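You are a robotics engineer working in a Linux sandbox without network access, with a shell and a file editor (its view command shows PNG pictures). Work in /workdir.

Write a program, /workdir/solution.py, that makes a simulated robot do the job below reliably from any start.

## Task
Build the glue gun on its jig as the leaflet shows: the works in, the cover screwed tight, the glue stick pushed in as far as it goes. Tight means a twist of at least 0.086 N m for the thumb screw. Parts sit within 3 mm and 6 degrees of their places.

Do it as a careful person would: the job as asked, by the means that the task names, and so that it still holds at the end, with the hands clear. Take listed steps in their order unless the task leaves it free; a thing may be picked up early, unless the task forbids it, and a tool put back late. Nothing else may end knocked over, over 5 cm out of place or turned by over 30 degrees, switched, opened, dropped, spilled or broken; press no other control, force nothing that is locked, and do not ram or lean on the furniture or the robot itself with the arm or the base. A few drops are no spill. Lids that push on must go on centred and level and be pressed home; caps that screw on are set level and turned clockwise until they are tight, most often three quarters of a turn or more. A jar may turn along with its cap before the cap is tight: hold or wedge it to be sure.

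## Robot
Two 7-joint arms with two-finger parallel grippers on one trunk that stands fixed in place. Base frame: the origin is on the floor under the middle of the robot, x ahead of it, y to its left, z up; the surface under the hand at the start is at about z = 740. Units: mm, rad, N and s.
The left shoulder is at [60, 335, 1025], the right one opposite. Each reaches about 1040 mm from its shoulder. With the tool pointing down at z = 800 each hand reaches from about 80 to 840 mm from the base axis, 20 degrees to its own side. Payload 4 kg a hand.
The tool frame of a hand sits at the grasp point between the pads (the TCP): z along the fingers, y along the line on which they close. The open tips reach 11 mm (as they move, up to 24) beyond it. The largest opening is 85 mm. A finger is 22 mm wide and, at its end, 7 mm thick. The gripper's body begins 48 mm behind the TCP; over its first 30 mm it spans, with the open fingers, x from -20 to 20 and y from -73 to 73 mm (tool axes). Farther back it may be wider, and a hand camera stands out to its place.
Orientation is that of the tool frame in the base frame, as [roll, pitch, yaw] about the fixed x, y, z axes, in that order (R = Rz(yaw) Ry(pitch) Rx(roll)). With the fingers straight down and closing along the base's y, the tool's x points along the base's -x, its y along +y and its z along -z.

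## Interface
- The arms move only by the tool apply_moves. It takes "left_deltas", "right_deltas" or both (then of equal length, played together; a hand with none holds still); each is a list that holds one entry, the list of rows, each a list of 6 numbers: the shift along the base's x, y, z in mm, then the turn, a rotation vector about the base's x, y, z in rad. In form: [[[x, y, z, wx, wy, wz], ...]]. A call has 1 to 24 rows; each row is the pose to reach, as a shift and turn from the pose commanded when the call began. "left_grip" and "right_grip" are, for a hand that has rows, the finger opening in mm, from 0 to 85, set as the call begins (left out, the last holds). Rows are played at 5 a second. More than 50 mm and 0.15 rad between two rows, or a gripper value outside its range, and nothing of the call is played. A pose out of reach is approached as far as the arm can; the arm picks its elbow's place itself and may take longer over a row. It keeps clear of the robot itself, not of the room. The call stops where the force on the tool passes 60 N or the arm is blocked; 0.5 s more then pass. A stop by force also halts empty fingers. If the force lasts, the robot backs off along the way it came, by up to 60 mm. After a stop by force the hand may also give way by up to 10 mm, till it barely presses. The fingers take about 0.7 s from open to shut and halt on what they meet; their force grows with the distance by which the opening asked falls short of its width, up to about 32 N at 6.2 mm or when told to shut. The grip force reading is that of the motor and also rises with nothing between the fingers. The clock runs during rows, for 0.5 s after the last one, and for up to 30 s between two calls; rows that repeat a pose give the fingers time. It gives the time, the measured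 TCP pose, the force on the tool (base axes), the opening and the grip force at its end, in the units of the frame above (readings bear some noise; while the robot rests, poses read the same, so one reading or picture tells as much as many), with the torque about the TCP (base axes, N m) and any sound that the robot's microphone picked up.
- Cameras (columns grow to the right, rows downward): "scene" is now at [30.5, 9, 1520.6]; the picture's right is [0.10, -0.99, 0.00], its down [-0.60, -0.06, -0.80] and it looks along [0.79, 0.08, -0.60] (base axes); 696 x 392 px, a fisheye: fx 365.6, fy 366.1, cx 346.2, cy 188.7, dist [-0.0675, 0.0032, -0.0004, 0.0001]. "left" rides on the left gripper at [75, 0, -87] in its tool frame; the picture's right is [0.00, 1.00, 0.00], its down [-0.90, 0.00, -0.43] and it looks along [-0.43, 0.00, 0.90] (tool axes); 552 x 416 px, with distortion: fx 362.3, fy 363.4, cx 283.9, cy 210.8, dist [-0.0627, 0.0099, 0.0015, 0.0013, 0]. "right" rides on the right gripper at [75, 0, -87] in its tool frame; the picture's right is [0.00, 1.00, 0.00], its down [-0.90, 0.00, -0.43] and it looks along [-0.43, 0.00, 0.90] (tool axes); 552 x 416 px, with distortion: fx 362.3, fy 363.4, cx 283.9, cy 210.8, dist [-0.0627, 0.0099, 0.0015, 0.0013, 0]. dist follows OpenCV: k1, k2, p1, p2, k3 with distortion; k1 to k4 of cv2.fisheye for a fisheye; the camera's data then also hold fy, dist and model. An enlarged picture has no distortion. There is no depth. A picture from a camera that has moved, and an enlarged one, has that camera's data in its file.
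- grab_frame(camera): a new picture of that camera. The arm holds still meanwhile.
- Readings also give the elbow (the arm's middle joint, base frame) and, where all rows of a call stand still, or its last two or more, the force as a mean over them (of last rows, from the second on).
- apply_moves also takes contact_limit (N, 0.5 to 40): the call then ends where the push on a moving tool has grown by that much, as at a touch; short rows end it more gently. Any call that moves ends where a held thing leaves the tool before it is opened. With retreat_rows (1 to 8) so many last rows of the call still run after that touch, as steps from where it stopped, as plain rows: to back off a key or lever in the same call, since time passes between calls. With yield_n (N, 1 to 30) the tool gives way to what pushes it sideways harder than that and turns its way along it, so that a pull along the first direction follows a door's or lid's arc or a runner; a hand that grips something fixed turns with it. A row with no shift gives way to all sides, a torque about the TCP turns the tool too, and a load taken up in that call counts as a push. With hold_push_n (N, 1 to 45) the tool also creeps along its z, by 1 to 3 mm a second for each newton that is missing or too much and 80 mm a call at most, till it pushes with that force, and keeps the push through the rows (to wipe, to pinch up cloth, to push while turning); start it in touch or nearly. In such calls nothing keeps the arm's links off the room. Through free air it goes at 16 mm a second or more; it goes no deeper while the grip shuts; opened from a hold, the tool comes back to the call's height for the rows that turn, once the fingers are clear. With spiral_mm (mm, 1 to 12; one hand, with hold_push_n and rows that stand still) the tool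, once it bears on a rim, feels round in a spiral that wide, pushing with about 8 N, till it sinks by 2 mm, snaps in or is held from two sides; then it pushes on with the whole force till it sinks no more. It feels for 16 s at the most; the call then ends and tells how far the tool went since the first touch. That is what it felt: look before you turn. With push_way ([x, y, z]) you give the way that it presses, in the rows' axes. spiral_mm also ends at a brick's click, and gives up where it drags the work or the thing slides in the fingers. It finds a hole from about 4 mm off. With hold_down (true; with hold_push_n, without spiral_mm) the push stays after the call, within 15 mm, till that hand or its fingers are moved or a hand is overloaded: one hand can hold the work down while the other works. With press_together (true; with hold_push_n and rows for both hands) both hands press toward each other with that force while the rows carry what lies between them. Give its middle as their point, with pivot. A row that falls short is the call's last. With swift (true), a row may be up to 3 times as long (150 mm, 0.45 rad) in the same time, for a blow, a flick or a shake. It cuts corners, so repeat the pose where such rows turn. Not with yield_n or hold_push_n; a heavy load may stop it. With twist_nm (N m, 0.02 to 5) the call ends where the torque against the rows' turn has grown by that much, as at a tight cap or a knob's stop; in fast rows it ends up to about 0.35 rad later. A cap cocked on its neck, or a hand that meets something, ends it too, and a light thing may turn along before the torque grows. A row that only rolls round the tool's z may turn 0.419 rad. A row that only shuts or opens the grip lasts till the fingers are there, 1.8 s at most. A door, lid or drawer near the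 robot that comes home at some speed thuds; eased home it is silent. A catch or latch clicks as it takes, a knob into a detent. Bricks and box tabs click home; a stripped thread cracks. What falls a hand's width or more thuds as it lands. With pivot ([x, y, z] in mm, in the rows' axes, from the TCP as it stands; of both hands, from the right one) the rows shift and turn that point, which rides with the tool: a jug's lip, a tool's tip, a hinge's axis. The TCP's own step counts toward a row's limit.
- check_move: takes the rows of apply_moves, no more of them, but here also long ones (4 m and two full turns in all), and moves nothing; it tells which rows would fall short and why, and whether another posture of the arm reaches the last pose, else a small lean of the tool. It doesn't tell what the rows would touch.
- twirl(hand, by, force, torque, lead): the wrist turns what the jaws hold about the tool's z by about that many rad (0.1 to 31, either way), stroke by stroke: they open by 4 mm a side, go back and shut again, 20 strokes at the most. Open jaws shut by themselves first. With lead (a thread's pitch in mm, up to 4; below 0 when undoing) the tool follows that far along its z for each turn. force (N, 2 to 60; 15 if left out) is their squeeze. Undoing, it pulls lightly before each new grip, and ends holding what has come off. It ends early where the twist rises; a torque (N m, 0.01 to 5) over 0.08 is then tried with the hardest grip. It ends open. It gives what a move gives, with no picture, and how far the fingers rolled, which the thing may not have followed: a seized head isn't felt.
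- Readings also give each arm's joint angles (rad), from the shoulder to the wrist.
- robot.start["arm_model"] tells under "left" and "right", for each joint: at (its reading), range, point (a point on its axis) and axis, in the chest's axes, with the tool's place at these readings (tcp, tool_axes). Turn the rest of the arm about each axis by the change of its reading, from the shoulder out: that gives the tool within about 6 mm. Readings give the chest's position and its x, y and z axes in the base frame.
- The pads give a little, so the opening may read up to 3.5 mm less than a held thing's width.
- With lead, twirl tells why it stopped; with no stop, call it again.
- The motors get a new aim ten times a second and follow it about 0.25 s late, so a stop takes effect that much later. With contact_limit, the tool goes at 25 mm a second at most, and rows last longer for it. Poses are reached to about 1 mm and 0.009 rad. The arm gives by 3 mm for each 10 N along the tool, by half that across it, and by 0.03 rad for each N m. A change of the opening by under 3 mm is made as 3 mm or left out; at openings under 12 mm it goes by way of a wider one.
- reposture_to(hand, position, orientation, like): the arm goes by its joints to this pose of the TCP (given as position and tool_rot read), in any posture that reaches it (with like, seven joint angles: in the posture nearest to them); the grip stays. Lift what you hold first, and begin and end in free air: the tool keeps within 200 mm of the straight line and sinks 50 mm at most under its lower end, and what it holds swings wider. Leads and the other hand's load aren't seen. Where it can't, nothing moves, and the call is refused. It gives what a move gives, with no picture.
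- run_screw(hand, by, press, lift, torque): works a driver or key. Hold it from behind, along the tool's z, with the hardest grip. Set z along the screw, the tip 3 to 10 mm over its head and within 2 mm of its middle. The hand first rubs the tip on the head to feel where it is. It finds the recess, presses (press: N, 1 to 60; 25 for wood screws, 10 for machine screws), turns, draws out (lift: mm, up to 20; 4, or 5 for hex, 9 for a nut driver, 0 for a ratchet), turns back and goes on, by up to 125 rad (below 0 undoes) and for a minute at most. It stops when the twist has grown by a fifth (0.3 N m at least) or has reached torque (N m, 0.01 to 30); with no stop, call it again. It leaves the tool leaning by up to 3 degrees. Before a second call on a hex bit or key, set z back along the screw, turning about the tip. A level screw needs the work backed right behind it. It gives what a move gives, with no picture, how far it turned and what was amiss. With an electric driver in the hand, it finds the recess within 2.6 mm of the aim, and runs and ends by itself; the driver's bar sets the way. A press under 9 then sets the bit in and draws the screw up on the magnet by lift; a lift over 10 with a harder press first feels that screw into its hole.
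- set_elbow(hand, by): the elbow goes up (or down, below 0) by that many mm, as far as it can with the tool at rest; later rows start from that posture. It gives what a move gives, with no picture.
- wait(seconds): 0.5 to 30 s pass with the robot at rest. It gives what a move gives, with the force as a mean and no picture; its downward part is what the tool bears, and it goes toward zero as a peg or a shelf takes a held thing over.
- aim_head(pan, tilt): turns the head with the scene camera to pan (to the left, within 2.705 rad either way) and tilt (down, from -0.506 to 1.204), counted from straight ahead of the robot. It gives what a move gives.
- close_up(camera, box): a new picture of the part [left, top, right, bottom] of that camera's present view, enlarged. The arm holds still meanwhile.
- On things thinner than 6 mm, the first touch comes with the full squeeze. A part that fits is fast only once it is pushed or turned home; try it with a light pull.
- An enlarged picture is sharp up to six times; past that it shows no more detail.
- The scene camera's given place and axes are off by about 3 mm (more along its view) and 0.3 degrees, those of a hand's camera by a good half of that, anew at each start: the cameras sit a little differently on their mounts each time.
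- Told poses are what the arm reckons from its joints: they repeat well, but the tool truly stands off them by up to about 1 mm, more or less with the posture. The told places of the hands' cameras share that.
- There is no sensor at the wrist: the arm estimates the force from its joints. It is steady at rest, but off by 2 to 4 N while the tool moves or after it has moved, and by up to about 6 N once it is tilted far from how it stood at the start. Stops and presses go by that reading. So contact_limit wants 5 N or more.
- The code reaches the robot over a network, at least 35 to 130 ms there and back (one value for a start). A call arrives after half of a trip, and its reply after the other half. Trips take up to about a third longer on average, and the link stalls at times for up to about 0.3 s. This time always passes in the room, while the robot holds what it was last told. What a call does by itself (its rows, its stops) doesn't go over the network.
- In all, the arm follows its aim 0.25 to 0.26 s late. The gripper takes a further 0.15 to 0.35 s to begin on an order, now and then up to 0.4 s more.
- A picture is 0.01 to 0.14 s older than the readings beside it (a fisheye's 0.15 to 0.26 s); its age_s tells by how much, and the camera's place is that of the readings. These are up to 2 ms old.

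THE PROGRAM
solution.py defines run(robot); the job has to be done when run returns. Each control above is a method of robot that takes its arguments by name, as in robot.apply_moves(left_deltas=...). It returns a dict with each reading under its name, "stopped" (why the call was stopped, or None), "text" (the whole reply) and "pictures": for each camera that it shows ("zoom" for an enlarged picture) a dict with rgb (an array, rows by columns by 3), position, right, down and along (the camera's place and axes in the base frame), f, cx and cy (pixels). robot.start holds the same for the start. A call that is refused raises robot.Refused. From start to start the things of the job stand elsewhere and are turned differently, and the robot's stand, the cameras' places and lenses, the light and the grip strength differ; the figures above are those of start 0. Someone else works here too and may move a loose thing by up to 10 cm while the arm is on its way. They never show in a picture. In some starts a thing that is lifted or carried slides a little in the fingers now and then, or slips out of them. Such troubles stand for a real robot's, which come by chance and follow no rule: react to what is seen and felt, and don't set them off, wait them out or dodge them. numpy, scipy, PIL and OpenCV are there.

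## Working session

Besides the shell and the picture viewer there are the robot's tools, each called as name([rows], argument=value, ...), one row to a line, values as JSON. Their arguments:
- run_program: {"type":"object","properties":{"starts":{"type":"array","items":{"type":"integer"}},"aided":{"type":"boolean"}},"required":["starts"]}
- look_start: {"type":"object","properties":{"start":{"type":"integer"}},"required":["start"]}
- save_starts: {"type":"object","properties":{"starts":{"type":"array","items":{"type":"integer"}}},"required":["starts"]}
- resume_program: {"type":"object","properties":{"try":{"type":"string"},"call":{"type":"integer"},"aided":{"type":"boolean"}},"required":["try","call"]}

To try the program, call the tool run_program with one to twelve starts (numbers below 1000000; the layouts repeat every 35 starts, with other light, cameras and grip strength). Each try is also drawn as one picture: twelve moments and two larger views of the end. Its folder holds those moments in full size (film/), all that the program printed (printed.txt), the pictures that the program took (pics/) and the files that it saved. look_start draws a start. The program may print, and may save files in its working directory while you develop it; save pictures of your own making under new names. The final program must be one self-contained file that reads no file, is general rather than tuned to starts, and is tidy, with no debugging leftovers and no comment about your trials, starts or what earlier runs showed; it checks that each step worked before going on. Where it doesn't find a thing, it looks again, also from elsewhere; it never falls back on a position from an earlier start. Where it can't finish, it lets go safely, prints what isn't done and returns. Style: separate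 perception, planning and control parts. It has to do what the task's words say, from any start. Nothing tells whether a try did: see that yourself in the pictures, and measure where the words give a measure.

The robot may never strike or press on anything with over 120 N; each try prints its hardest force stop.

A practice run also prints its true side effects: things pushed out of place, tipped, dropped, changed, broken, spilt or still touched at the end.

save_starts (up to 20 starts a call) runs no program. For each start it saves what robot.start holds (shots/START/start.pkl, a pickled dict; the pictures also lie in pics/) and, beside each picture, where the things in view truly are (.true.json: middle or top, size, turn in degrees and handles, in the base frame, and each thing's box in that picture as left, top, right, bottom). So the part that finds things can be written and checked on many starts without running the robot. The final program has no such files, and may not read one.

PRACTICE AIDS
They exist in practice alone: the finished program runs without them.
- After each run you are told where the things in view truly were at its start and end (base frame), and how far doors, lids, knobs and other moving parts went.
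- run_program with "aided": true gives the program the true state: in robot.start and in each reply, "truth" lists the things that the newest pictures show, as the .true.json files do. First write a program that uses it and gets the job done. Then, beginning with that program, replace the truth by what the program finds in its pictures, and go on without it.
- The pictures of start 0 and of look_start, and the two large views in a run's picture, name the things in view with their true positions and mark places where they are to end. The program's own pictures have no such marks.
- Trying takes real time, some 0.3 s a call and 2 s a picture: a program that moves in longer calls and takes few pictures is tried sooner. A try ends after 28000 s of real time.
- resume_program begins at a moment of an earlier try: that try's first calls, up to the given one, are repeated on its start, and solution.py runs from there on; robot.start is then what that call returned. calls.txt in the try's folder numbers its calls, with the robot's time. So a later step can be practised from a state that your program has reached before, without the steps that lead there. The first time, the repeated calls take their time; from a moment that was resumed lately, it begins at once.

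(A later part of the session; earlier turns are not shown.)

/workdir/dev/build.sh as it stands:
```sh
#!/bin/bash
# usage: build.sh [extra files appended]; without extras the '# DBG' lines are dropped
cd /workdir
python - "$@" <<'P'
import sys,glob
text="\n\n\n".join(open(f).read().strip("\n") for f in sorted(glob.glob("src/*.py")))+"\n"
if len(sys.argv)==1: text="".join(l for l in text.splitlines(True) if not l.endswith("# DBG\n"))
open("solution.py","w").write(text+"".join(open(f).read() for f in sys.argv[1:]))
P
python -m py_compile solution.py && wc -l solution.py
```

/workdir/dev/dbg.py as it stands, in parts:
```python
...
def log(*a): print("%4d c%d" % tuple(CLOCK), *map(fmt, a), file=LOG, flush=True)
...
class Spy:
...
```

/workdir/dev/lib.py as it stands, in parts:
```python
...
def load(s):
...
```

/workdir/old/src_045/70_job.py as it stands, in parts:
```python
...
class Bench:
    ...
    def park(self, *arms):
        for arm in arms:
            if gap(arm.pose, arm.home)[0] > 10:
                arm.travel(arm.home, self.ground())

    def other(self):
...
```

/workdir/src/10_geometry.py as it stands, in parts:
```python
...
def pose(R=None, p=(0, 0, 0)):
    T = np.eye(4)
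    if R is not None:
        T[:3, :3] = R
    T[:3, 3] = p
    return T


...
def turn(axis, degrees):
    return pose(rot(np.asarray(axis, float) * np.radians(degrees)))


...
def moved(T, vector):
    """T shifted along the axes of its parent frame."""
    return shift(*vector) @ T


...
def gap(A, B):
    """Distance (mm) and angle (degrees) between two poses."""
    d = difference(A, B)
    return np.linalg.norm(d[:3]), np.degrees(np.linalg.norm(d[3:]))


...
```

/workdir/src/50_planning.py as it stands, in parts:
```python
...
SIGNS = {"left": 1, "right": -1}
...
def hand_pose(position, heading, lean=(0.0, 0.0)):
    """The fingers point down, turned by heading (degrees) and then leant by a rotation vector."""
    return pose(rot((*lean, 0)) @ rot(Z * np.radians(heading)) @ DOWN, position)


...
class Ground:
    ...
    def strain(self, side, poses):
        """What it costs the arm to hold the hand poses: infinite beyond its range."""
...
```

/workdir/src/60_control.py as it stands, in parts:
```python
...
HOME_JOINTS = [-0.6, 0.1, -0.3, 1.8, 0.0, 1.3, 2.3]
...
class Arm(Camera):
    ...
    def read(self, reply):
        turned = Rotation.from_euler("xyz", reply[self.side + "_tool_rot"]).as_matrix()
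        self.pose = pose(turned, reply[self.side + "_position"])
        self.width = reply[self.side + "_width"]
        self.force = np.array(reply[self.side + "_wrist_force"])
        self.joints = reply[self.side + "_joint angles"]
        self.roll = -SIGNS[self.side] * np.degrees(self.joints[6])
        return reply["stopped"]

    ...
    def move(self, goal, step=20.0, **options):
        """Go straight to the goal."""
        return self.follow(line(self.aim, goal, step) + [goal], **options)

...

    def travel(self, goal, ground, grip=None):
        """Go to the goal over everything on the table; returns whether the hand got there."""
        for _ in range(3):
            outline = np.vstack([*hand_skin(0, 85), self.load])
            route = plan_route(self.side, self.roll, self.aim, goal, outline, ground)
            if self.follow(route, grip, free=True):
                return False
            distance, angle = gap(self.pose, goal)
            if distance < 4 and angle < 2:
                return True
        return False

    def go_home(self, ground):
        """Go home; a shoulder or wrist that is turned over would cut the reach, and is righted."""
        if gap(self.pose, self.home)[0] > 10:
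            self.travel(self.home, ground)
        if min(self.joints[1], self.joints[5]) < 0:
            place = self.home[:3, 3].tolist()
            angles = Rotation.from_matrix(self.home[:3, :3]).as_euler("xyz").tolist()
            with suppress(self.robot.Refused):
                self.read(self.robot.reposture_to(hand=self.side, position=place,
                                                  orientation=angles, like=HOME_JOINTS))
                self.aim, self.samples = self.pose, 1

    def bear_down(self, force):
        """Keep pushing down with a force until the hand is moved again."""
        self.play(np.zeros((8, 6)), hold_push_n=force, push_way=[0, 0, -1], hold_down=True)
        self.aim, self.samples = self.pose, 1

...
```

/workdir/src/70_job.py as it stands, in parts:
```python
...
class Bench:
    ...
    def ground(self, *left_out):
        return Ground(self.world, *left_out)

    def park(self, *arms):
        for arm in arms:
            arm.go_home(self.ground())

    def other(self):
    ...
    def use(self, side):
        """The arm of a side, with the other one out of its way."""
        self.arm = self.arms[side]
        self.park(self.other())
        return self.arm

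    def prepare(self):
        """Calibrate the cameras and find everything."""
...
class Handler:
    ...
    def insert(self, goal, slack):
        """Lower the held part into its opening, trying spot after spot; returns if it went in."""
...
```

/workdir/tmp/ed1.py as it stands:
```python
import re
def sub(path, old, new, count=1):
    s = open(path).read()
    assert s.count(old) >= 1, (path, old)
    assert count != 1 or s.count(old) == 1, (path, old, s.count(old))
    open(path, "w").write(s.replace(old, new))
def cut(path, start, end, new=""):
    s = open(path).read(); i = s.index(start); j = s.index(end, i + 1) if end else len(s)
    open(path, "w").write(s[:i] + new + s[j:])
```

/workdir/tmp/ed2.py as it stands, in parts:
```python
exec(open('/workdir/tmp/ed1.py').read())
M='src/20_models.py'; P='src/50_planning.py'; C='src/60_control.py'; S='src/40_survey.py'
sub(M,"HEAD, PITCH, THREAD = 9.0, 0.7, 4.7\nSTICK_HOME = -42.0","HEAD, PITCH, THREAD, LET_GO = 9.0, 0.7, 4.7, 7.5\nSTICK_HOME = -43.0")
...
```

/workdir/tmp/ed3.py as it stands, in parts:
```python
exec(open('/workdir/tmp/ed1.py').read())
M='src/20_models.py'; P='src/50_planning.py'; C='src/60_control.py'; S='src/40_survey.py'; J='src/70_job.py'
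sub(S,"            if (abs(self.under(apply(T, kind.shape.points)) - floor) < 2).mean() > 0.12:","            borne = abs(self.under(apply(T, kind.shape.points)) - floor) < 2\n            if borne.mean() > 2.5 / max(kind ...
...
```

```bash
cd /workdir && for s in 46 119 156 148; do echo $s; head -4 runs/050_start$s/trace.txt; grep -E "NOTFOUND|FAILED|LAY|SHORT|NONE|!|TROUBLE|SCOOP|MISSING" runs/050_start$s/log.txt | cut -c1-200; done; python - <<'E'
import json,glob,collections
c=collections.defaultdict(list)
for f in glob.glob('/workdir/shots/*/pics/*.true.json'):
    t=json.load(open(f)); t=t if isinstance(t,list) else t['things']
    for x in t: c[x['name']].append((f.split('/')[3],x.get('middle') or x.get('top') or x))
for k,v in c.items(): print(k,len(v),str(v[0])[:200])
E
```

```text
46
1 left 379.8 429.8 1040.0 -3.14 -0.002 -2.005 95.0 561.9 1375.1 1.676 -0.604 1.367 1.82 0.59 1.478 1.593
2 left 380.2 430.3 1040.3 3.14 0.004 -2.009 90.2 355.2 1443.8 -0.565 0.096 -0.286 1.784 0.033 1.265 2.278
3 right 379.8 -430.4 1039.6 3.14 0.0 2.004 90.0 -351.0 1444.2 -0.464 0.089 -0.171 1.789 0.016 1.262 2.295
5 left 380.2 430.1 1040.4 3.14 0.004 -2.009 90.2 355.2 1443.8 -0.564 0.096 -0.286 1.784 0.033 1.265 2.278
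119
1 left 379.6 429.6 1039.9 -3.141 0.002 -2.005 90.1 547.1 1383.8 1.662 -0.56 1.398 1.822 0.559 1.449 1.637
2 left 380.1 430.5 1040.3 3.138 0.002 -2.011 89.8 354.9 1444.1 -0.559 0.098 -0.279 1.782 0.031 1.267 2.283
3 right 379.0 -430.7 1040.3 3.138 0.0 2.009 91.1 -345.1 1444.2 -0.298 0.08 0.016 1.794 -0.003 1.264 2.323
5 left 380.2 430.3 1040.6 3.138 0.002 -2.007 89.8 354.9 1444.1 -0.557 0.096 -0.279 1.782 0.031 1.267 2.276
156
1 left 400.2 521.3 1019.6 -3.14 0.002 0.309 127.9 404.0 1433.0 -0.773 0.246 -0.328 1.677 0.086 1.234 0.117
2 left 380.3 429.8 1039.7 -3.14 -0.004 -2.011 84.9 377.1 1441.9 -0.953 0.134 -0.724 1.773 0.089 1.269 2.217
3 right 379.5 -430.3 1040.5 3.138 0.004 2.009 79.1 -392.1 1441.0 -1.147 0.168 -0.965 1.773 0.145 1.272 2.155
5 left 380.4 429.8 1039.8 -3.14 -0.004 -2.009 84.9 377.1 1441.9 -0.953 0.134 -0.724 1.773 0.089 1.269 2.215
148
1 left 341.3 500.9 1050.4 3.136 0.0 0.309 76.2 354.1 1444.9 -0.789 0.072 -0.253 1.775 0.014 1.299 0.223
2 left 380.5 429.5 1040.3 -3.138 0.002 -2.009 86.1 367.1 1442.9 -0.826 0.115 -0.579 1.777 0.066 1.265 2.239
3 right 379.9 -430.1 1039.5 3.141 -0.002 2.005 87.1 -366.7 1443.0 -0.81 0.117 -0.559 1.777 0.063 1.267 2.241
5 left 380.5 429.7 1039.9 -3.138 0.002 -2.007 86.1 367.1 1442.9 -0.826 0.115 -0.578 1.778 0.066 1.264 2.238
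 156 c74   TRAVEL SHORT left [ -1.8  -4.6   0.2 -21.6   2.2  76.3] goal [733.4  71.4 849.6] [653.1 -99.   57.3  29.6] roll -175.21
 159 c78   TRAVEL SHORT left [-0.7  3.2 15.4  0.3 -0.3 -0.4] goal [751.3  29.9 827.9] [681.2  -9.1  60.6  29.2] roll -175.78
 165 c82   TRAVEL SHORT left [ 336.1 -356.1 -177.8  -12.2   -8.9   64. ] goal [ 380.  430. 1040.] [ 466.6 -109.8   76.    18.2] roll -175.10
heater 264 ('3', {'name': 'heater', 'centre': [720.0, 127.0, 758.0], 'size': [69.0, 20.0, 20.0], 'yaw': -123.0, 'tilt': 0, 'foot_top_z': [748.0, 768.0], 'box': [369, 29, 389, 45]})
red stick sleeve 258 ('3', {'name': 'red stick sleeve', 'centre': [563.0, 197.0, 758.0], 'size': [18.0, 18.0, 20.0], 'yaw': 15.0, 'tilt': 0, 'foot_top_z': [748.0, 768.0]})
white feed carriage 264 ('3', {'name': 'white feed carriage', 'centre': [621.0, 149.0, 758.0], 'size': [16.0, 22.0, 20.0], 'yaw': 59.0, 'tilt': 0, 'foot_top_z': [748.0, 768.0], 'box': [355, 53, 366, 64]})
black stick guide 264 ('3', {'name': 'black stick guide', 'centre': [650.0, 105.0, 758.0], 'size': [22.0, 18.0, 20.0], 'yaw': -90.0, 'tilt': 0, 'foot_top_z': [748.0, 768.0], 'box': [374, 49, 385, 59]})
glue gun trigger 264 ('3', {'name': 'glue gun trigger', 'centre': [576.0, 110.0, 756.0], 'size': [24.0, 56.0, 18.0], 'yaw': -90.0, 'tilt': 3, 'foot_top_z': [746.0, 767.0], 'box': [366, 63, 376, 85]})
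power switch 258 ('3', {'name': 'power switch', 'centre': [665.0, 269.0, 746.0], 'size': [18.0, 12.0, 28.0], 'yaw': 14.0, 'tilt': 90, 'foot_top_z': [740.0, 752.0]})
pilot light module 252 ('3', {'name': 'pilot light module', 'centre': [722.0, 193.0, 761.0], 'size': [11.0, 11.0, 27.0], 'yaw': 16.0, 'tilt': 0, 'foot_top_z': [748.0, 775.0]})
battery cell 264 ('3', {'name': 'battery cell', 'centre': [469.0, 137.0, 749.0], 'size': [18.0, 65.0, 18.0], 'yaw': -92.0, 'tilt': 0, 'foot_top_z': [740.0, 758.0], 'box': [343, 93, 357, 119]})
charging module 264 ('3', {'name': 'charging module', 'centre': [524.0, 198.0, 757.0], 'size': [20.0, 10.0, 18.0], 'yaw': -57.0, 'tilt': 0, 'foot_top_z': [748.0, 766.0]})
glue gun cover 264 ('3', {'name': 'glue gun cover', 'centre': [616.0, -328.0, 755.0], 'size': [167.0, 178.0, 15.0], 'yaw': -90.0, 'tilt': 0, 'foot_top_z': [748.0, 763.0], 'box': [502, 73, 559, 143]})
long glue stick 264 ('3', {'name': 'long glue stick', 'centre': [749.0, -325.0, 763.0], 'size': [150.0, 7.0, 7.0], 'yaw': -90.0, 'tilt': 8, 'foot_top_z': [760.0, 767.0], 'box': [507, 61, 552, 79]})
thumb screw 792 ('3', {'name': 'thumb screw', 'centre': [543.0, -250.0, 761.0], 'size': [16.0, 16.0, 23.0], 'yaw': -90.0, 'tilt': 0, 'foot_top_z': [750.0, 773.0]})
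left gun parts board 159 ('3', {'name': 'left gun parts board', 'centre': [628.0, 160.0, 748.0], 'size': [160.0, 220.0, 16.0], 'yaw': -90.0, 'tilt': 0, 'foot_top_z': [740.0, 756.0], 'box': [316, 27, 397, 98]})
glue gun jig 36 ('3', {'name': 'glue gun jig', 'centre': [628.0, -70.0, 750.0], 'size': [230.0, 220.0, 20.0], 'yaw': -90.0, 'tilt': 0, 'foot_top_z': [740.0, 760.0], 'box': [390, 39, 490, 124]})
right gun parts board 207 ('83', {'name': 'right gun parts board', 'centre': [639.0, -276.0, 752.0], 'size': [200.0, 250.0, 24.0], 'yaw': -88.0, 'tilt': 0, 'foot_top_z': [740.0, 764.0], 'box': [462, 101, 535, 189]})
glue gun housing 123 ('83', {'name': 'glue gun housing', 'centre': [623.0, -27.0, 765.0], 'size': [167.0, 178.0, 26.0], 'yaw': -90.0, 'tilt': 0, 'foot_top_z': [752.0, 777.0], 'box': [383, 95, 443, 159]})
denim shorts 15 ('9', {'name': 'denim shorts', 'centre': [597.0, 514.0, 773.0], 'corners': [[491.0, 569.0, 741.0], [523.0, 421.0, 774.0], [746.0, 477.0, 742.0], [720.0, 595.0, 743.0]], 'top_z': 855.0, 'own_corners': 
```

View /workdir/runs/050_start156/film.png

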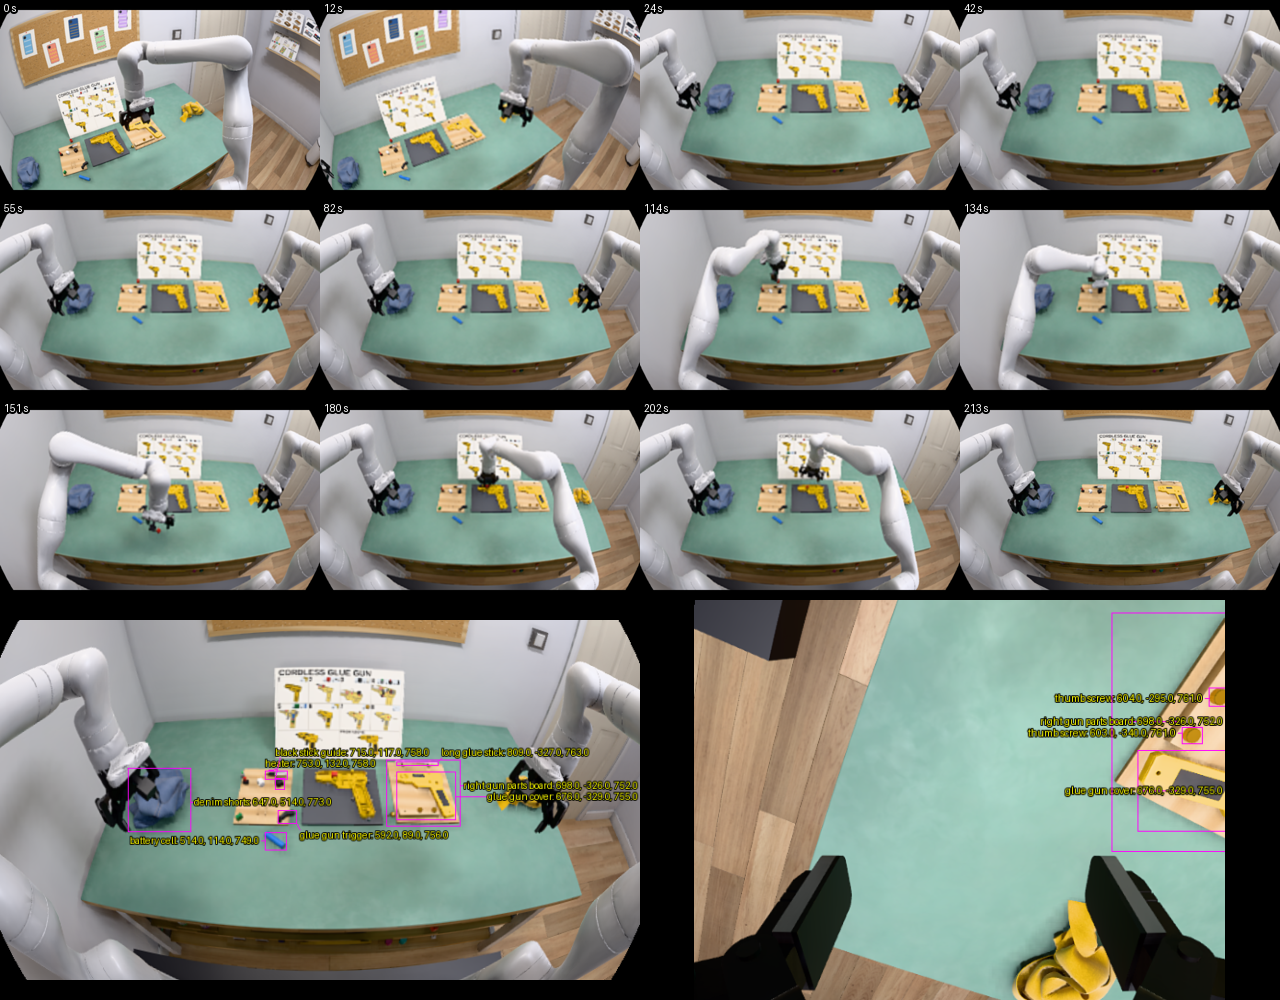

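```bash
cd /workdir && sed -n '/the sleeve/,$p' runs/050_start148/log.txt | cut -c1-220; awk '$1>=55' runs/050_start148/trace.txt
```

```text
  56 c53 == the sleeve
 114 c57   measure sleeve ok (0.74 1.00 False) at [640.  358.7 748. ] moved [ 0.5 -1.1 -1. ] up (-0.00 1.00 -0.00) (n0 n1)
 114 c57  plan sleeve (left 18 final 12.24 54 35) 2.1s
 127 c62  pick ((0.82 52.94) (0.65 0.18)) width 17.90 
 137 c65   held ((0.86 26.66) (0.89 28.19)) [1.1 0.2 0.4 0.  0.9 0.1] n2
 137 c65   anchor housing (0.77 518.06) [0.2 0.6 0. ] rise 0.71 
 142 c68    feel again 2 False [ 0.   0.4 -0.4]
 142 c68   lower -0.50 xy [-0.  -0.3 -0.   0.  -0.1] F [ 0.   0.4 -0.4]
 156 c74   TRAVEL SHORT left [ -1.8  -4.6   0.2 -21.6   2.2  76.3] goal [733.4  71.4 849.6] [653.1 -99.   57.3  29.6] roll -175.21
 159 c78   TRAVEL SHORT left [-0.7  3.2 15.4  0.3 -0.3 -0.4] goal [751.3  29.9 827.9] [681.2  -9.1  60.6  29.2] roll -175.78
 159 c79   anchor housing (0.77 938.75) [ 0.1 -0.6 -0. ] rise 0.13 
 159 c79   measure sleeve ok (0.74 1.20 False) at [740.8  48.9 766.5] moved [ 0.7 -0.4  0.1] up (-0.00 0.00 1.00) (n3 n4)
 159 c79   error sleeve ([ 0.2  0.5 -0.4] [-0.  -0.  -0.5]) 
 165 c82   TRAVEL SHORT left [ 336.1 -356.1 -177.8  -12.2   -8.9   64. ] goal [ 380.  430. 1040.] [ 466.6 -109.8   76.    18.2] roll -175.10
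 173 c83 == end
56 left 648.3 374.7 833.8 2.943 0.174 -0.806 427.1 392.0 1220.1 -0.152 1.091 -0.236 0.785 0.199 1.546 0.771
58 left 623.8 377.2 801.1 -3.14 -0.962 -0.871 229.1 693.9 1152.0 -1.115 1.276 -0.99 1.758 -0.11 0.319 1.676
60 left 624.4 377.0 766.4 3.141 -0.96 -0.871 236.1 700.0 1121.2 -1.108 1.353 -0.969 1.74 -0.079 0.288 1.707
61 left 624.4 377.1 766.3 3.141 -0.96 -0.871 236.1 700.0 1121.2 -1.108 1.353 -0.969 1.74 -0.079 0.288 1.707
62 left 624.1 377.1 790.9 3.141 -0.96 -0.871 231.1 695.9 1143.1 -1.114 1.299 -0.986 1.754 -0.093 0.309 1.676
63 left 679.8 191.2 862.7 2.47 0.199 1.339 340.9 440.9 1318.1 -0.353 0.812 -0.719 1.829 -1.393 -0.213 0.037
64 left 722.0 48.8 821.7 3.137 0.613 3.134 407.1 266.1 1254.9 0.199 1.002 -0.627 1.401 -1.705 -0.75 -1.52
66 left 722.8 49.4 818.4 -3.14 0.627 3.138 405.9 265.0 1254.7 0.202 1.0 -0.611 1.421 -1.67 -0.73 -1.564
67 left 722.6 48.9 795.4 3.141 0.632 3.138 412.1 257.3 1243.3 0.222 1.033 -0.574 1.429 -1.613 -0.702 -1.635
68 left 722.9 49.2 791.7 -3.141 0.625 3.14 414.0 256.7 1241.0 0.22 1.04 -0.576 1.422 -1.621 -0.702 -1.627
69 left 723.0 49.1 790.5 -3.141 0.623 3.14 414.1 257.0 1240.1 0.222 1.042 -0.574 1.422 -1.62 -0.702 -1.628
70 left 722.5 49.6 827.5 -3.14 0.623 3.14 403.1 266.0 1260.1 0.202 0.986 -0.614 1.414 -1.7 -0.737 -1.538
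71 left 727.5 59.9 851.8 2.826 -0.334 0.686 431.9 327.7 1221.1 0.028 1.098 -0.988 1.225 -1.826 -1.005 1.328
72 left 731.7 66.5 849.9 -2.901 -0.251 -0.998 461.2 355.1 1151.0 -0.035 1.279 -1.346 1.079 -1.679 -1.276 3.067
73 left 731.7 67.0 849.6 -2.901 -0.251 -0.998 466.0 358.9 1132.1 -0.044 1.328 -1.447 1.079 -1.588 -1.34 3.058
74 left 731.6 66.8 849.8 -2.899 -0.251 -0.998 466.2 358.0 1132.0 -0.042 1.328 -1.447 1.08 -1.588 -1.34 3.058
76 left 747.6 37.3 844.1 -3.012 -0.246 -0.827 476.0 309.0 1089.0 0.08 1.433 -1.646 0.815 -1.471 -1.484 3.054
77 left 748.5 35.4 844.6 -3.025 -0.248 -0.817 475.0 306.1 1089.0 0.087 1.435 -1.649 0.794 -1.478 -1.485 3.058
78 left 750.6 33.1 843.3 -3.032 -0.241 -0.806 475.1 299.0 1087.9 0.103 1.435 -1.649 0.759 -1.482 -1.489 3.068
80 left 730.6 56.2 853.9 -3.018 -0.229 -0.86 472.0 334.8 1109.9 0.016 1.382 -1.574 0.911 -1.578 -1.471 3.054
81 left 721.9 65.0 857.9 -3.018 -0.22 -0.888 474.0 347.1 1099.0 -0.01 1.408 -1.662 0.96 -1.513 -1.527 3.061
82 left 716.1 73.9 862.2 -3.018 -0.218 -0.897 474.8 357.0 1092.0 -0.035 1.424 -1.719 1.004 -1.473 -1.567 3.056
83 left 379.8 430.0 1039.9 3.14 -0.002 -2.004 91.0 354.1 1444.0 -0.517 0.094 -0.23 1.784 0.023 1.269 2.283
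```

```bash
cd /workdir && python - <<'E'
import sys; sys.path.insert(0,'tmp')
from ed1 import sub,cut
c='src/60_control.py'; j='src/70_job.py'
cut(c,'    def go_home(self, ground):','    def bear_down')
sub(c,'''    def travel(self, goal, ground, grip=None):
        """Go to the goal over everything on the table; returns whether the hand got there."""
        for _ in range(3):
''','''    def untwist(self):
        """Rise into free air and go home by the joints, into the posture that the plans assume."""
        aloft = np.r_[(self.aim + self.home)[:2, 3] / 2, self.home[2, 3]]
        self.move(moved(self.aim, 30 * Z))
        self.move(moved(self.aim, aloft - self.aim[:3, 3]) @ turn(Z, self.roll / 5), 40)
        angles = Rotation.from_matrix(self.home[:3, :3]).as_euler("xyz")
        with suppress(self.robot.Refused):
            self.read(self.robot.reposture_to(hand=self.side, position=self.home[:3, 3].tolist(),
                                              orientation=angles.tolist(), like=HOME_JOINTS))
            self.aim, self.samples = self.pose, 1

    def travel(self, goal, ground, grip=None):
        """Go to the goal over everything on the table; returns whether the hand got there."""
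        for _ in range(3):
            if self.twisted:
                self.untwist()
''')
sub(c,'''        self.joints = reply[self.side + "_joint angles"]
        self.roll = -SIGNS[self.side] * np.degrees(self.joints[6])
''','''        _, shoulder, _, _, _, wrist, roll = np.degrees(reply[self.side + "_joint angles"])
        self.roll, self.twisted = -SIGNS[self.side] * roll, min(shoulder, wrist) < -5
''')
sub(j,'''            arm.go_home(self.ground())
''','''            if gap(arm.pose, arm.home)[0] > 10:
                arm.travel(arm.home, self.ground())
''')
E
cat > tmp/exflip.py <<'E'

def experiment(job):
    b = job.bench; b.prepare(); rng = np.random.default_rng(int(abs(b.robot.start["left_position"][0]) * 10))
    for k in range(8):
        arm = b.use(list(SIGNS)[k % 2]); g = b.ground()
        while True:
            T = hand_pose(b.world.middle * (0, 1, 0) + (rng.uniform(450, 620), rng.uniform(-100, 100), 930), rng.uniform(-180, 180), rng.uniform(-.6, .6, 2))
            if np.isfinite(g.strain(arm.side, T[None]))[0]: break
        arm.travel(T, g)
        q = b.robot.wait(seconds=0.5)[arm.side + "_joint angles"]
        like = list(q); like[4] -= np.pi * np.sign(q[4]); like[5] *= -1; like[6] -= np.pi * np.sign(q[6])
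        like = np.clip(like, -3, 3).tolist()
        try:
            r = b.robot.reposture_to(hand=arm.side, position=T[:3, 3].tolist(), orientation=Rotation.from_matrix(T[:3, :3]).as_euler("xyz").tolist(), like=like)
            arm.read(r); arm.aim = arm.pose
            log("flip", arm.side, q, "->", r[arm.side + "_joint angles"], r["text"].split("\n")[0][:200], r["text"].split("\n")[-1][:200])
        except b.robot.Refused as e:
            log("refused", arm.side, q, str(e)[:300]); continue
        if arm.twisted:
            arm.untwist(); log("untwisted", not arm.twisted, arm.pose[:3, 3])
_rp = Spy.__getattr__
def _ga(self, n):
    g = _rp(self, n)
    if n != "reposture_to": return g
    def h(**k):
        try: return g(**k)
        except Exception as e: log("   REFUSED", str(e)[:300]); raise
    return h
Spy.__getattr__ = _ga
E
dev/build.sh dev/dbg.py tmp/exflip.py
```

```text
2771 solution.py
```

run_program(starts=[46,119])

```text
start 46: the program ran to its end; ended at 353 s after 105 calls; force stops 0; side effects: none; picture: runs/051_start46/film.png
truly, at the start (base frame, mm): heater middle [734.0, 235.0, 758.0], turned -116.0 degrees; red stick sleeve middle [730.0, 317.0, 758.0], turned -5.0 degrees; white feed carriage middle [652.0, 283.0, 758.0], turned 9.0 degrees; black stick guide middle [637.0, 191.0, 758.0], turned -135.0 degrees; glue gun trigger middle [469.0, 121.0, 748.0], turned -31.0 degrees; power switch middle [490.0, 294.0, 746.0], turned 91.0 degrees; pilot light module middle [591.0, 358.0, 745.0], turned -26.0 degrees; battery cell middle [573.0, 261.0, 757.0], turned -90.0 degrees; charging module middle [585.0, 310.0, 757.0], turned -152.0 degrees; glue gun cover middle [611.0, -229.0, 755.0], turned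 -87.0 degrees; long glue stick middle [743.0, -218.0, 763.0], turned -87.0 degrees; thumb screw middle [533.0, -155.0, 761.0], turned -87.0 degrees; thumb screw middle [649.0, -113.0, 748.0], turned -16.0 degrees; thumb screw middle [539.0, -245.0, 761.0], turned -87.0 degrees; left gun parts board middle [628.0, 260.0, 748.0], turned -90.0 degrees; right gun parts board middle [633.0, -224.0, 752.0], turned -87.0 degrees
truly, at the end (base frame, mm): heater middle [734.0, 235.0, 758.0], turned -116.0 degrees; red stick sleeve middle [730.0, 317.0, 758.0], turned -5.0 degrees; white feed carriage middle [652.0, 283.0, 758.0], turned 9.0 degrees; black stick guide middle [637.0, 191.0, 758.0], turned -135.0 degrees; glue gun trigger middle [469.0, 121.0, 748.0], turned -31.0 degrees; power switch middle [490.0, 294.0, 746.0], turned 91.0 degrees; pilot light module middle [591.0, 358.0, 745.0], turned -26.0 degrees; battery cell middle [573.0, 261.0, 757.0], turned -90.0 degrees; charging module middle [585.0, 310.0, 757.0], turned -152.0 degrees; glue gun cover middle [611.0, -229.0, 755.0], turned -87.0 degrees; long glue stick middle [743.0, -218.0, 763.0], turned -87.0 degrees; thumb screw middle [649.0, -113.0, 748.0], turned -16.0 degrees; thumb screw middle [539.0, -245.0, 761.0], turned -87.0 degrees; denim shorts middle [597.0, 614.0, 773.0], its own corners (two of the hem, then the upper outer ends) [[587.0, 568.0, 741.0], [717.0, 577.0, 741.0], [715.0, 682.0, 746.0], [567.0, 707.0, 742.0]], the middle of its top edge [673.0, 634.0, 741.0], 18% lying open; right gun parts board middle [633.0, -224.0, 752.0], turned -87.0 degrees; left gun parts board middle [628.0, 260.0, 748.0], turned -90.0 degrees
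t 352 calls 105 real 318 cpu 72 MB 375

start 119: the program ran to its end; ended at 367 s after 104 calls; force stops 0; side effects: none; picture: runs/051_start119/film.png
truly, at the start (base frame, mm): heater middle [771.0, 230.0, 758.0], turned 114.0 degrees; red stick sleeve middle [697.0, 329.0, 758.0], turned 39.0 degrees; white feed carriage middle [653.0, 196.0, 758.0], turned 70.0 degrees; black stick guide middle [700.0, 205.0, 758.0], turned -90.0 degrees; glue gun trigger middle [520.0, 96.0, 748.0], turned 28.0 degrees; power switch middle [763.0, 318.0, 762.0], turned 154.0 degrees; pilot light module middle [715.0, 295.0, 761.0], turned 48.0 degrees; battery cell middle [540.0, 246.0, 749.0], turned -163.0 degrees; charging module middle [632.0, 338.0, 757.0], turned 116.0 degrees; glue gun cover middle [666.0, -228.0, 755.0], turned -90.0 degrees; long glue stick middle [799.0, -225.0, 763.0], turned -90.0 degrees; thumb screw middle [593.0, -150.0, 761.0], turned -90.0 degrees; thumb screw middle [648.0, -125.0, 750.0], turned 16.0 degrees; thumb screw middle [522.0, -227.0, 748.0], turned -2.0 degrees; left gun parts board middle [678.0, 260.0, 748.0], turned -90.0 degrees; right gun parts board middle [688.0, -225.0, 752.0], turned -90.0 degrees
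truly, at the end (base frame, mm): heater middle [771.0, 230.0, 758.0], turned 114.0 degrees; red stick sleeve middle [697.0, 329.0, 758.0], turned 39.0 degrees; white feed carriage middle [653.0, 196.0, 758.0], turned 70.0 degrees; black stick guide middle [700.0, 205.0, 758.0], turned -90.0 degrees; glue gun trigger middle [520.0, 96.0, 748.0], turned 28.0 degrees; power switch middle [763.0, 318.0, 762.0], turned 154.0 degrees; pilot light module middle [715.0, 295.0, 761.0], turned 48.0 degrees; battery cell middle [540.0, 246.0, 749.0], turned -163.0 degrees; charging module middle [632.0, 338.0, 757.0], turned 116.0 degrees; glue gun cover middle [666.0, -228.0, 755.0], turned -90.0 degrees; long glue stick middle [799.0, -225.0, 763.0], turned -90.0 degrees; thumb screw middle [522.0, -227.0, 748.0], turned -2.0 degrees; denim shorts middle [647.0, 614.0, 773.0], its own corners (two of the hem, then the upper outer ends) [[637.0, 569.0, 741.0], [767.0, 577.0, 741.0], [765.0, 682.0, 746.0], [617.0, 707.0, 742.0]], the middle of its top edge [723.0, 634.0, 741.0], 18% lying open
t 367 calls 104 real 328 cpu 73 MB 350
```

```bash
cd /workdir && for s in 46 119; do head -4 runs/051_start$s/trace.txt;  grep -vE "find_|calibrate" runs/051_start$s/log.txt | cut -c1-330; done
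```

```text
1 left 460.3 288.6 1101.6 -3.141 0.002 -3.14 260.1 521.1 1342.1 2.339 -0.731 1.377 1.466 0.735 1.777 2.297
2 left 419.8 359.2 1039.8 -3.138 0.0 -2.681 186.0 571.1 1346.0 2.014 -0.716 1.365 1.752 0.696 1.564 1.963
3 left 380.2 429.9 1040.2 -3.14 0.003 -2.007 88.9 350.9 1444.2 -0.476 0.089 -0.187 1.789 0.019 1.262 2.292
4 left 380.1 429.8 1039.7 3.138 -0.004 -2.009 92.0 353.1 1444.0 -0.478 0.094 -0.187 1.784 0.017 1.269 2.295
 119 c58 flip left (-0.02 0.54 -0.39 1.73 -0.39 0.65 1.25) -> (0.03 0.52 -0.31 1.74 2.68 -0.67 -1.82) time: 119.6 head pan, tilt: [0.0, 0.85]
 133 c61 untwisted True [ 380.5  429.8 1039.8]
 149 c64 flip right (0.50 0.61 -0.44 1.55 0.42 0.66 1.71) -> (0.49 0.62 -0.47 1.55 -2.70 -0.66 -1.45) time: 149.1 head pan, tilt: [0.0, 0.85]
 164 c67 untwisted True [ 380.1 -390.9 1040.4]
 179 c70 flip left (0.32 0.46 -0.51 1.81 0.36 0.60 1.57) -> (0.32 0.46 -0.51 1.81 -2.77 -0.60 -1.57) time: 179.2 head pan, tilt: [0.0, 0.85]
 193 c73 untwisted True [ 380.5  429.5 1040.1]
 210 c76 flip right (0.48 0.95 -0.24 0.79 -0.02 1.57 0.50) -> (0.54 0.94 -0.07 0.78 2.98 -1.59 -2.57) time: 210.8 head pan, tilt: [0.0, 0.85]
 226 c79 untwisted True [ 379.9 -390.6 1039.6]
 245 c82 flip left (0.56 0.82 0.15 0.98 -0.07 1.34 -0.68) -> (0.59 0.83 0.22 0.97 3.02 -1.35 2.48) time: 245.1 head pan, tilt: [0.0, 0.85]
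 258 c85 untwisted True [ 379.8  429.9 1039.8]
 281 c89 flip right (1.10 0.96 0.12 0.89 0.43 1.63 -1.80) -> (1.07 0.96 0.05 0.88 -2.65 -1.66 1.32) time: 281.5 head pan, tilt: [0.0, 0.85]
 293 c92 untwisted True [ 379.7 -391.  1040.4]
 308 c95 flip left (0.02 0.59 -0.45 1.54 0.13 0.82 1.80) -> (-0.05 0.63 -0.58 1.52 -2.89 -0.85 -1.43) time: 308.0 head pan, tilt: [0.0, 0.85]
 321 c98 untwisted True [ 379.5  429.7 1039.7]
 340 c102 flip right (0.74 0.69 0.17 1.35 -0.28 0.67 -1.82) -> (0.75 0.69 0.20 1.35 2.83 -0.68 1.34) time: 340.4 head pan, tilt: [0.0, 0.85]
 352 c105 untwisted True [ 380.  -390.4 1039.7]
 352 c105 == end
1 left 453.1 299.6 1099.3 -3.14 0.0 -3.14 243.0 526.0 1349.0 2.281 -0.705 1.386 1.496 0.702 1.745 2.335
2 left 416.5 364.4 1039.8 -3.136 0.002 -2.672 171.9 565.0 1355.9 1.976 -0.681 1.384 1.761 0.667 1.532 2.004
3 left 380.4 429.8 1039.7 3.14 0.002 -2.012 90.0 356.0 1444.0 -0.565 0.098 -0.288 1.784 0.031 1.265 2.281
4 left 379.1 430.3 1040.2 3.14 0.002 -2.003 89.0 354.9 1444.0 -0.567 0.093 -0.284 1.787 0.03 1.265 2.276
 122 c56 flip left (0.60 0.90 -0.06 0.92 -0.08 1.73 -0.39) -> (0.61 0.89 -0.03 0.93 3.04 -1.72 2.77) time: 122.7 head pan, tilt: [0.002, 0.852]
 137 c59 untwisted True [ 380.1  429.7 1040.4]
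 152 c62 flip right (0.56 0.46 -0.33 1.75 0.58 0.76 1.61) -> (0.57 0.47 -0.33 1.75 -2.55 -0.77 -1.54) time: 152.2 head pan, tilt: [0.002, 0.852]
 165 c65 untwisted True [ 380.6 -390.9 1040.4]
 182 c69 flip left (0.61 0.70 -0.71 1.54 1.02 1.18 2.70) -> (0.62 0.70 -0.69 1.54 -2.12 -1.17 -0.44) time: 182.6 head pan, tilt: [0.002, 0.852]
 194 c72 untwisted True [ 379.6  430.4 1039.9]
 221 c76 flip right (0.54 0.84 0.30 1.01 -0.38 1.62 -2.38) -> (0.55 0.85 0.31 1.01 2.75 -1.62 0.76) time: 221.0 head pan, tilt: [0.002, 0.852]
 235 c79 untwisted True [ 380.5 -391.5 1040.2]
 253 c82 flip left (0.82 0.97 -0.38 0.97 0.98 1.51 1.33) -> (0.83 0.96 -0.36 0.97 -2.18 -1.50 -1.81) time: 253.7 head pan, tilt: [0.002, 0.852]
 268 c85 untwisted True [ 380.   430.1 1039.7]
 286 c88 flip right (0.94 1.00 -0.37 0.90 0.95 1.59 0.96) -> (0.94 1.00 -0.37 0.90 -2.18 -1.59 -2.18) time: 286.2 head pan, tilt: [0.002, 0.852]
 302 c91 untwisted True [ 379.6 -391.3 1039.5]
 322 c95 flip left (0.22 0.42 -0.11 1.92 -0.78 0.67 -1.45) -> (0.22 0.42 -0.11 1.92 2.36 -0.67 1.69) time: 322.4 head pan, tilt: [0.002, 0.852]
 333 c98 untwisted True [ 380.2  429.7 1040.1]
 351 c101 flip right (0.34 1.08 -0.60 0.56 0.30 1.62 2.58) -> (0.34 1.09 -0.64 0.57 -2.81 -1.62 -0.58) time: 351.7 head pan, tilt: [0.002, 0.852]
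 367 c104 untwisted True [ 379.7 -391.  1039.9]
 367 c104 == end
```

```bash
cd /workdir && dev/build.sh dev/dbg.py
```

```text
2742 solution.py
```

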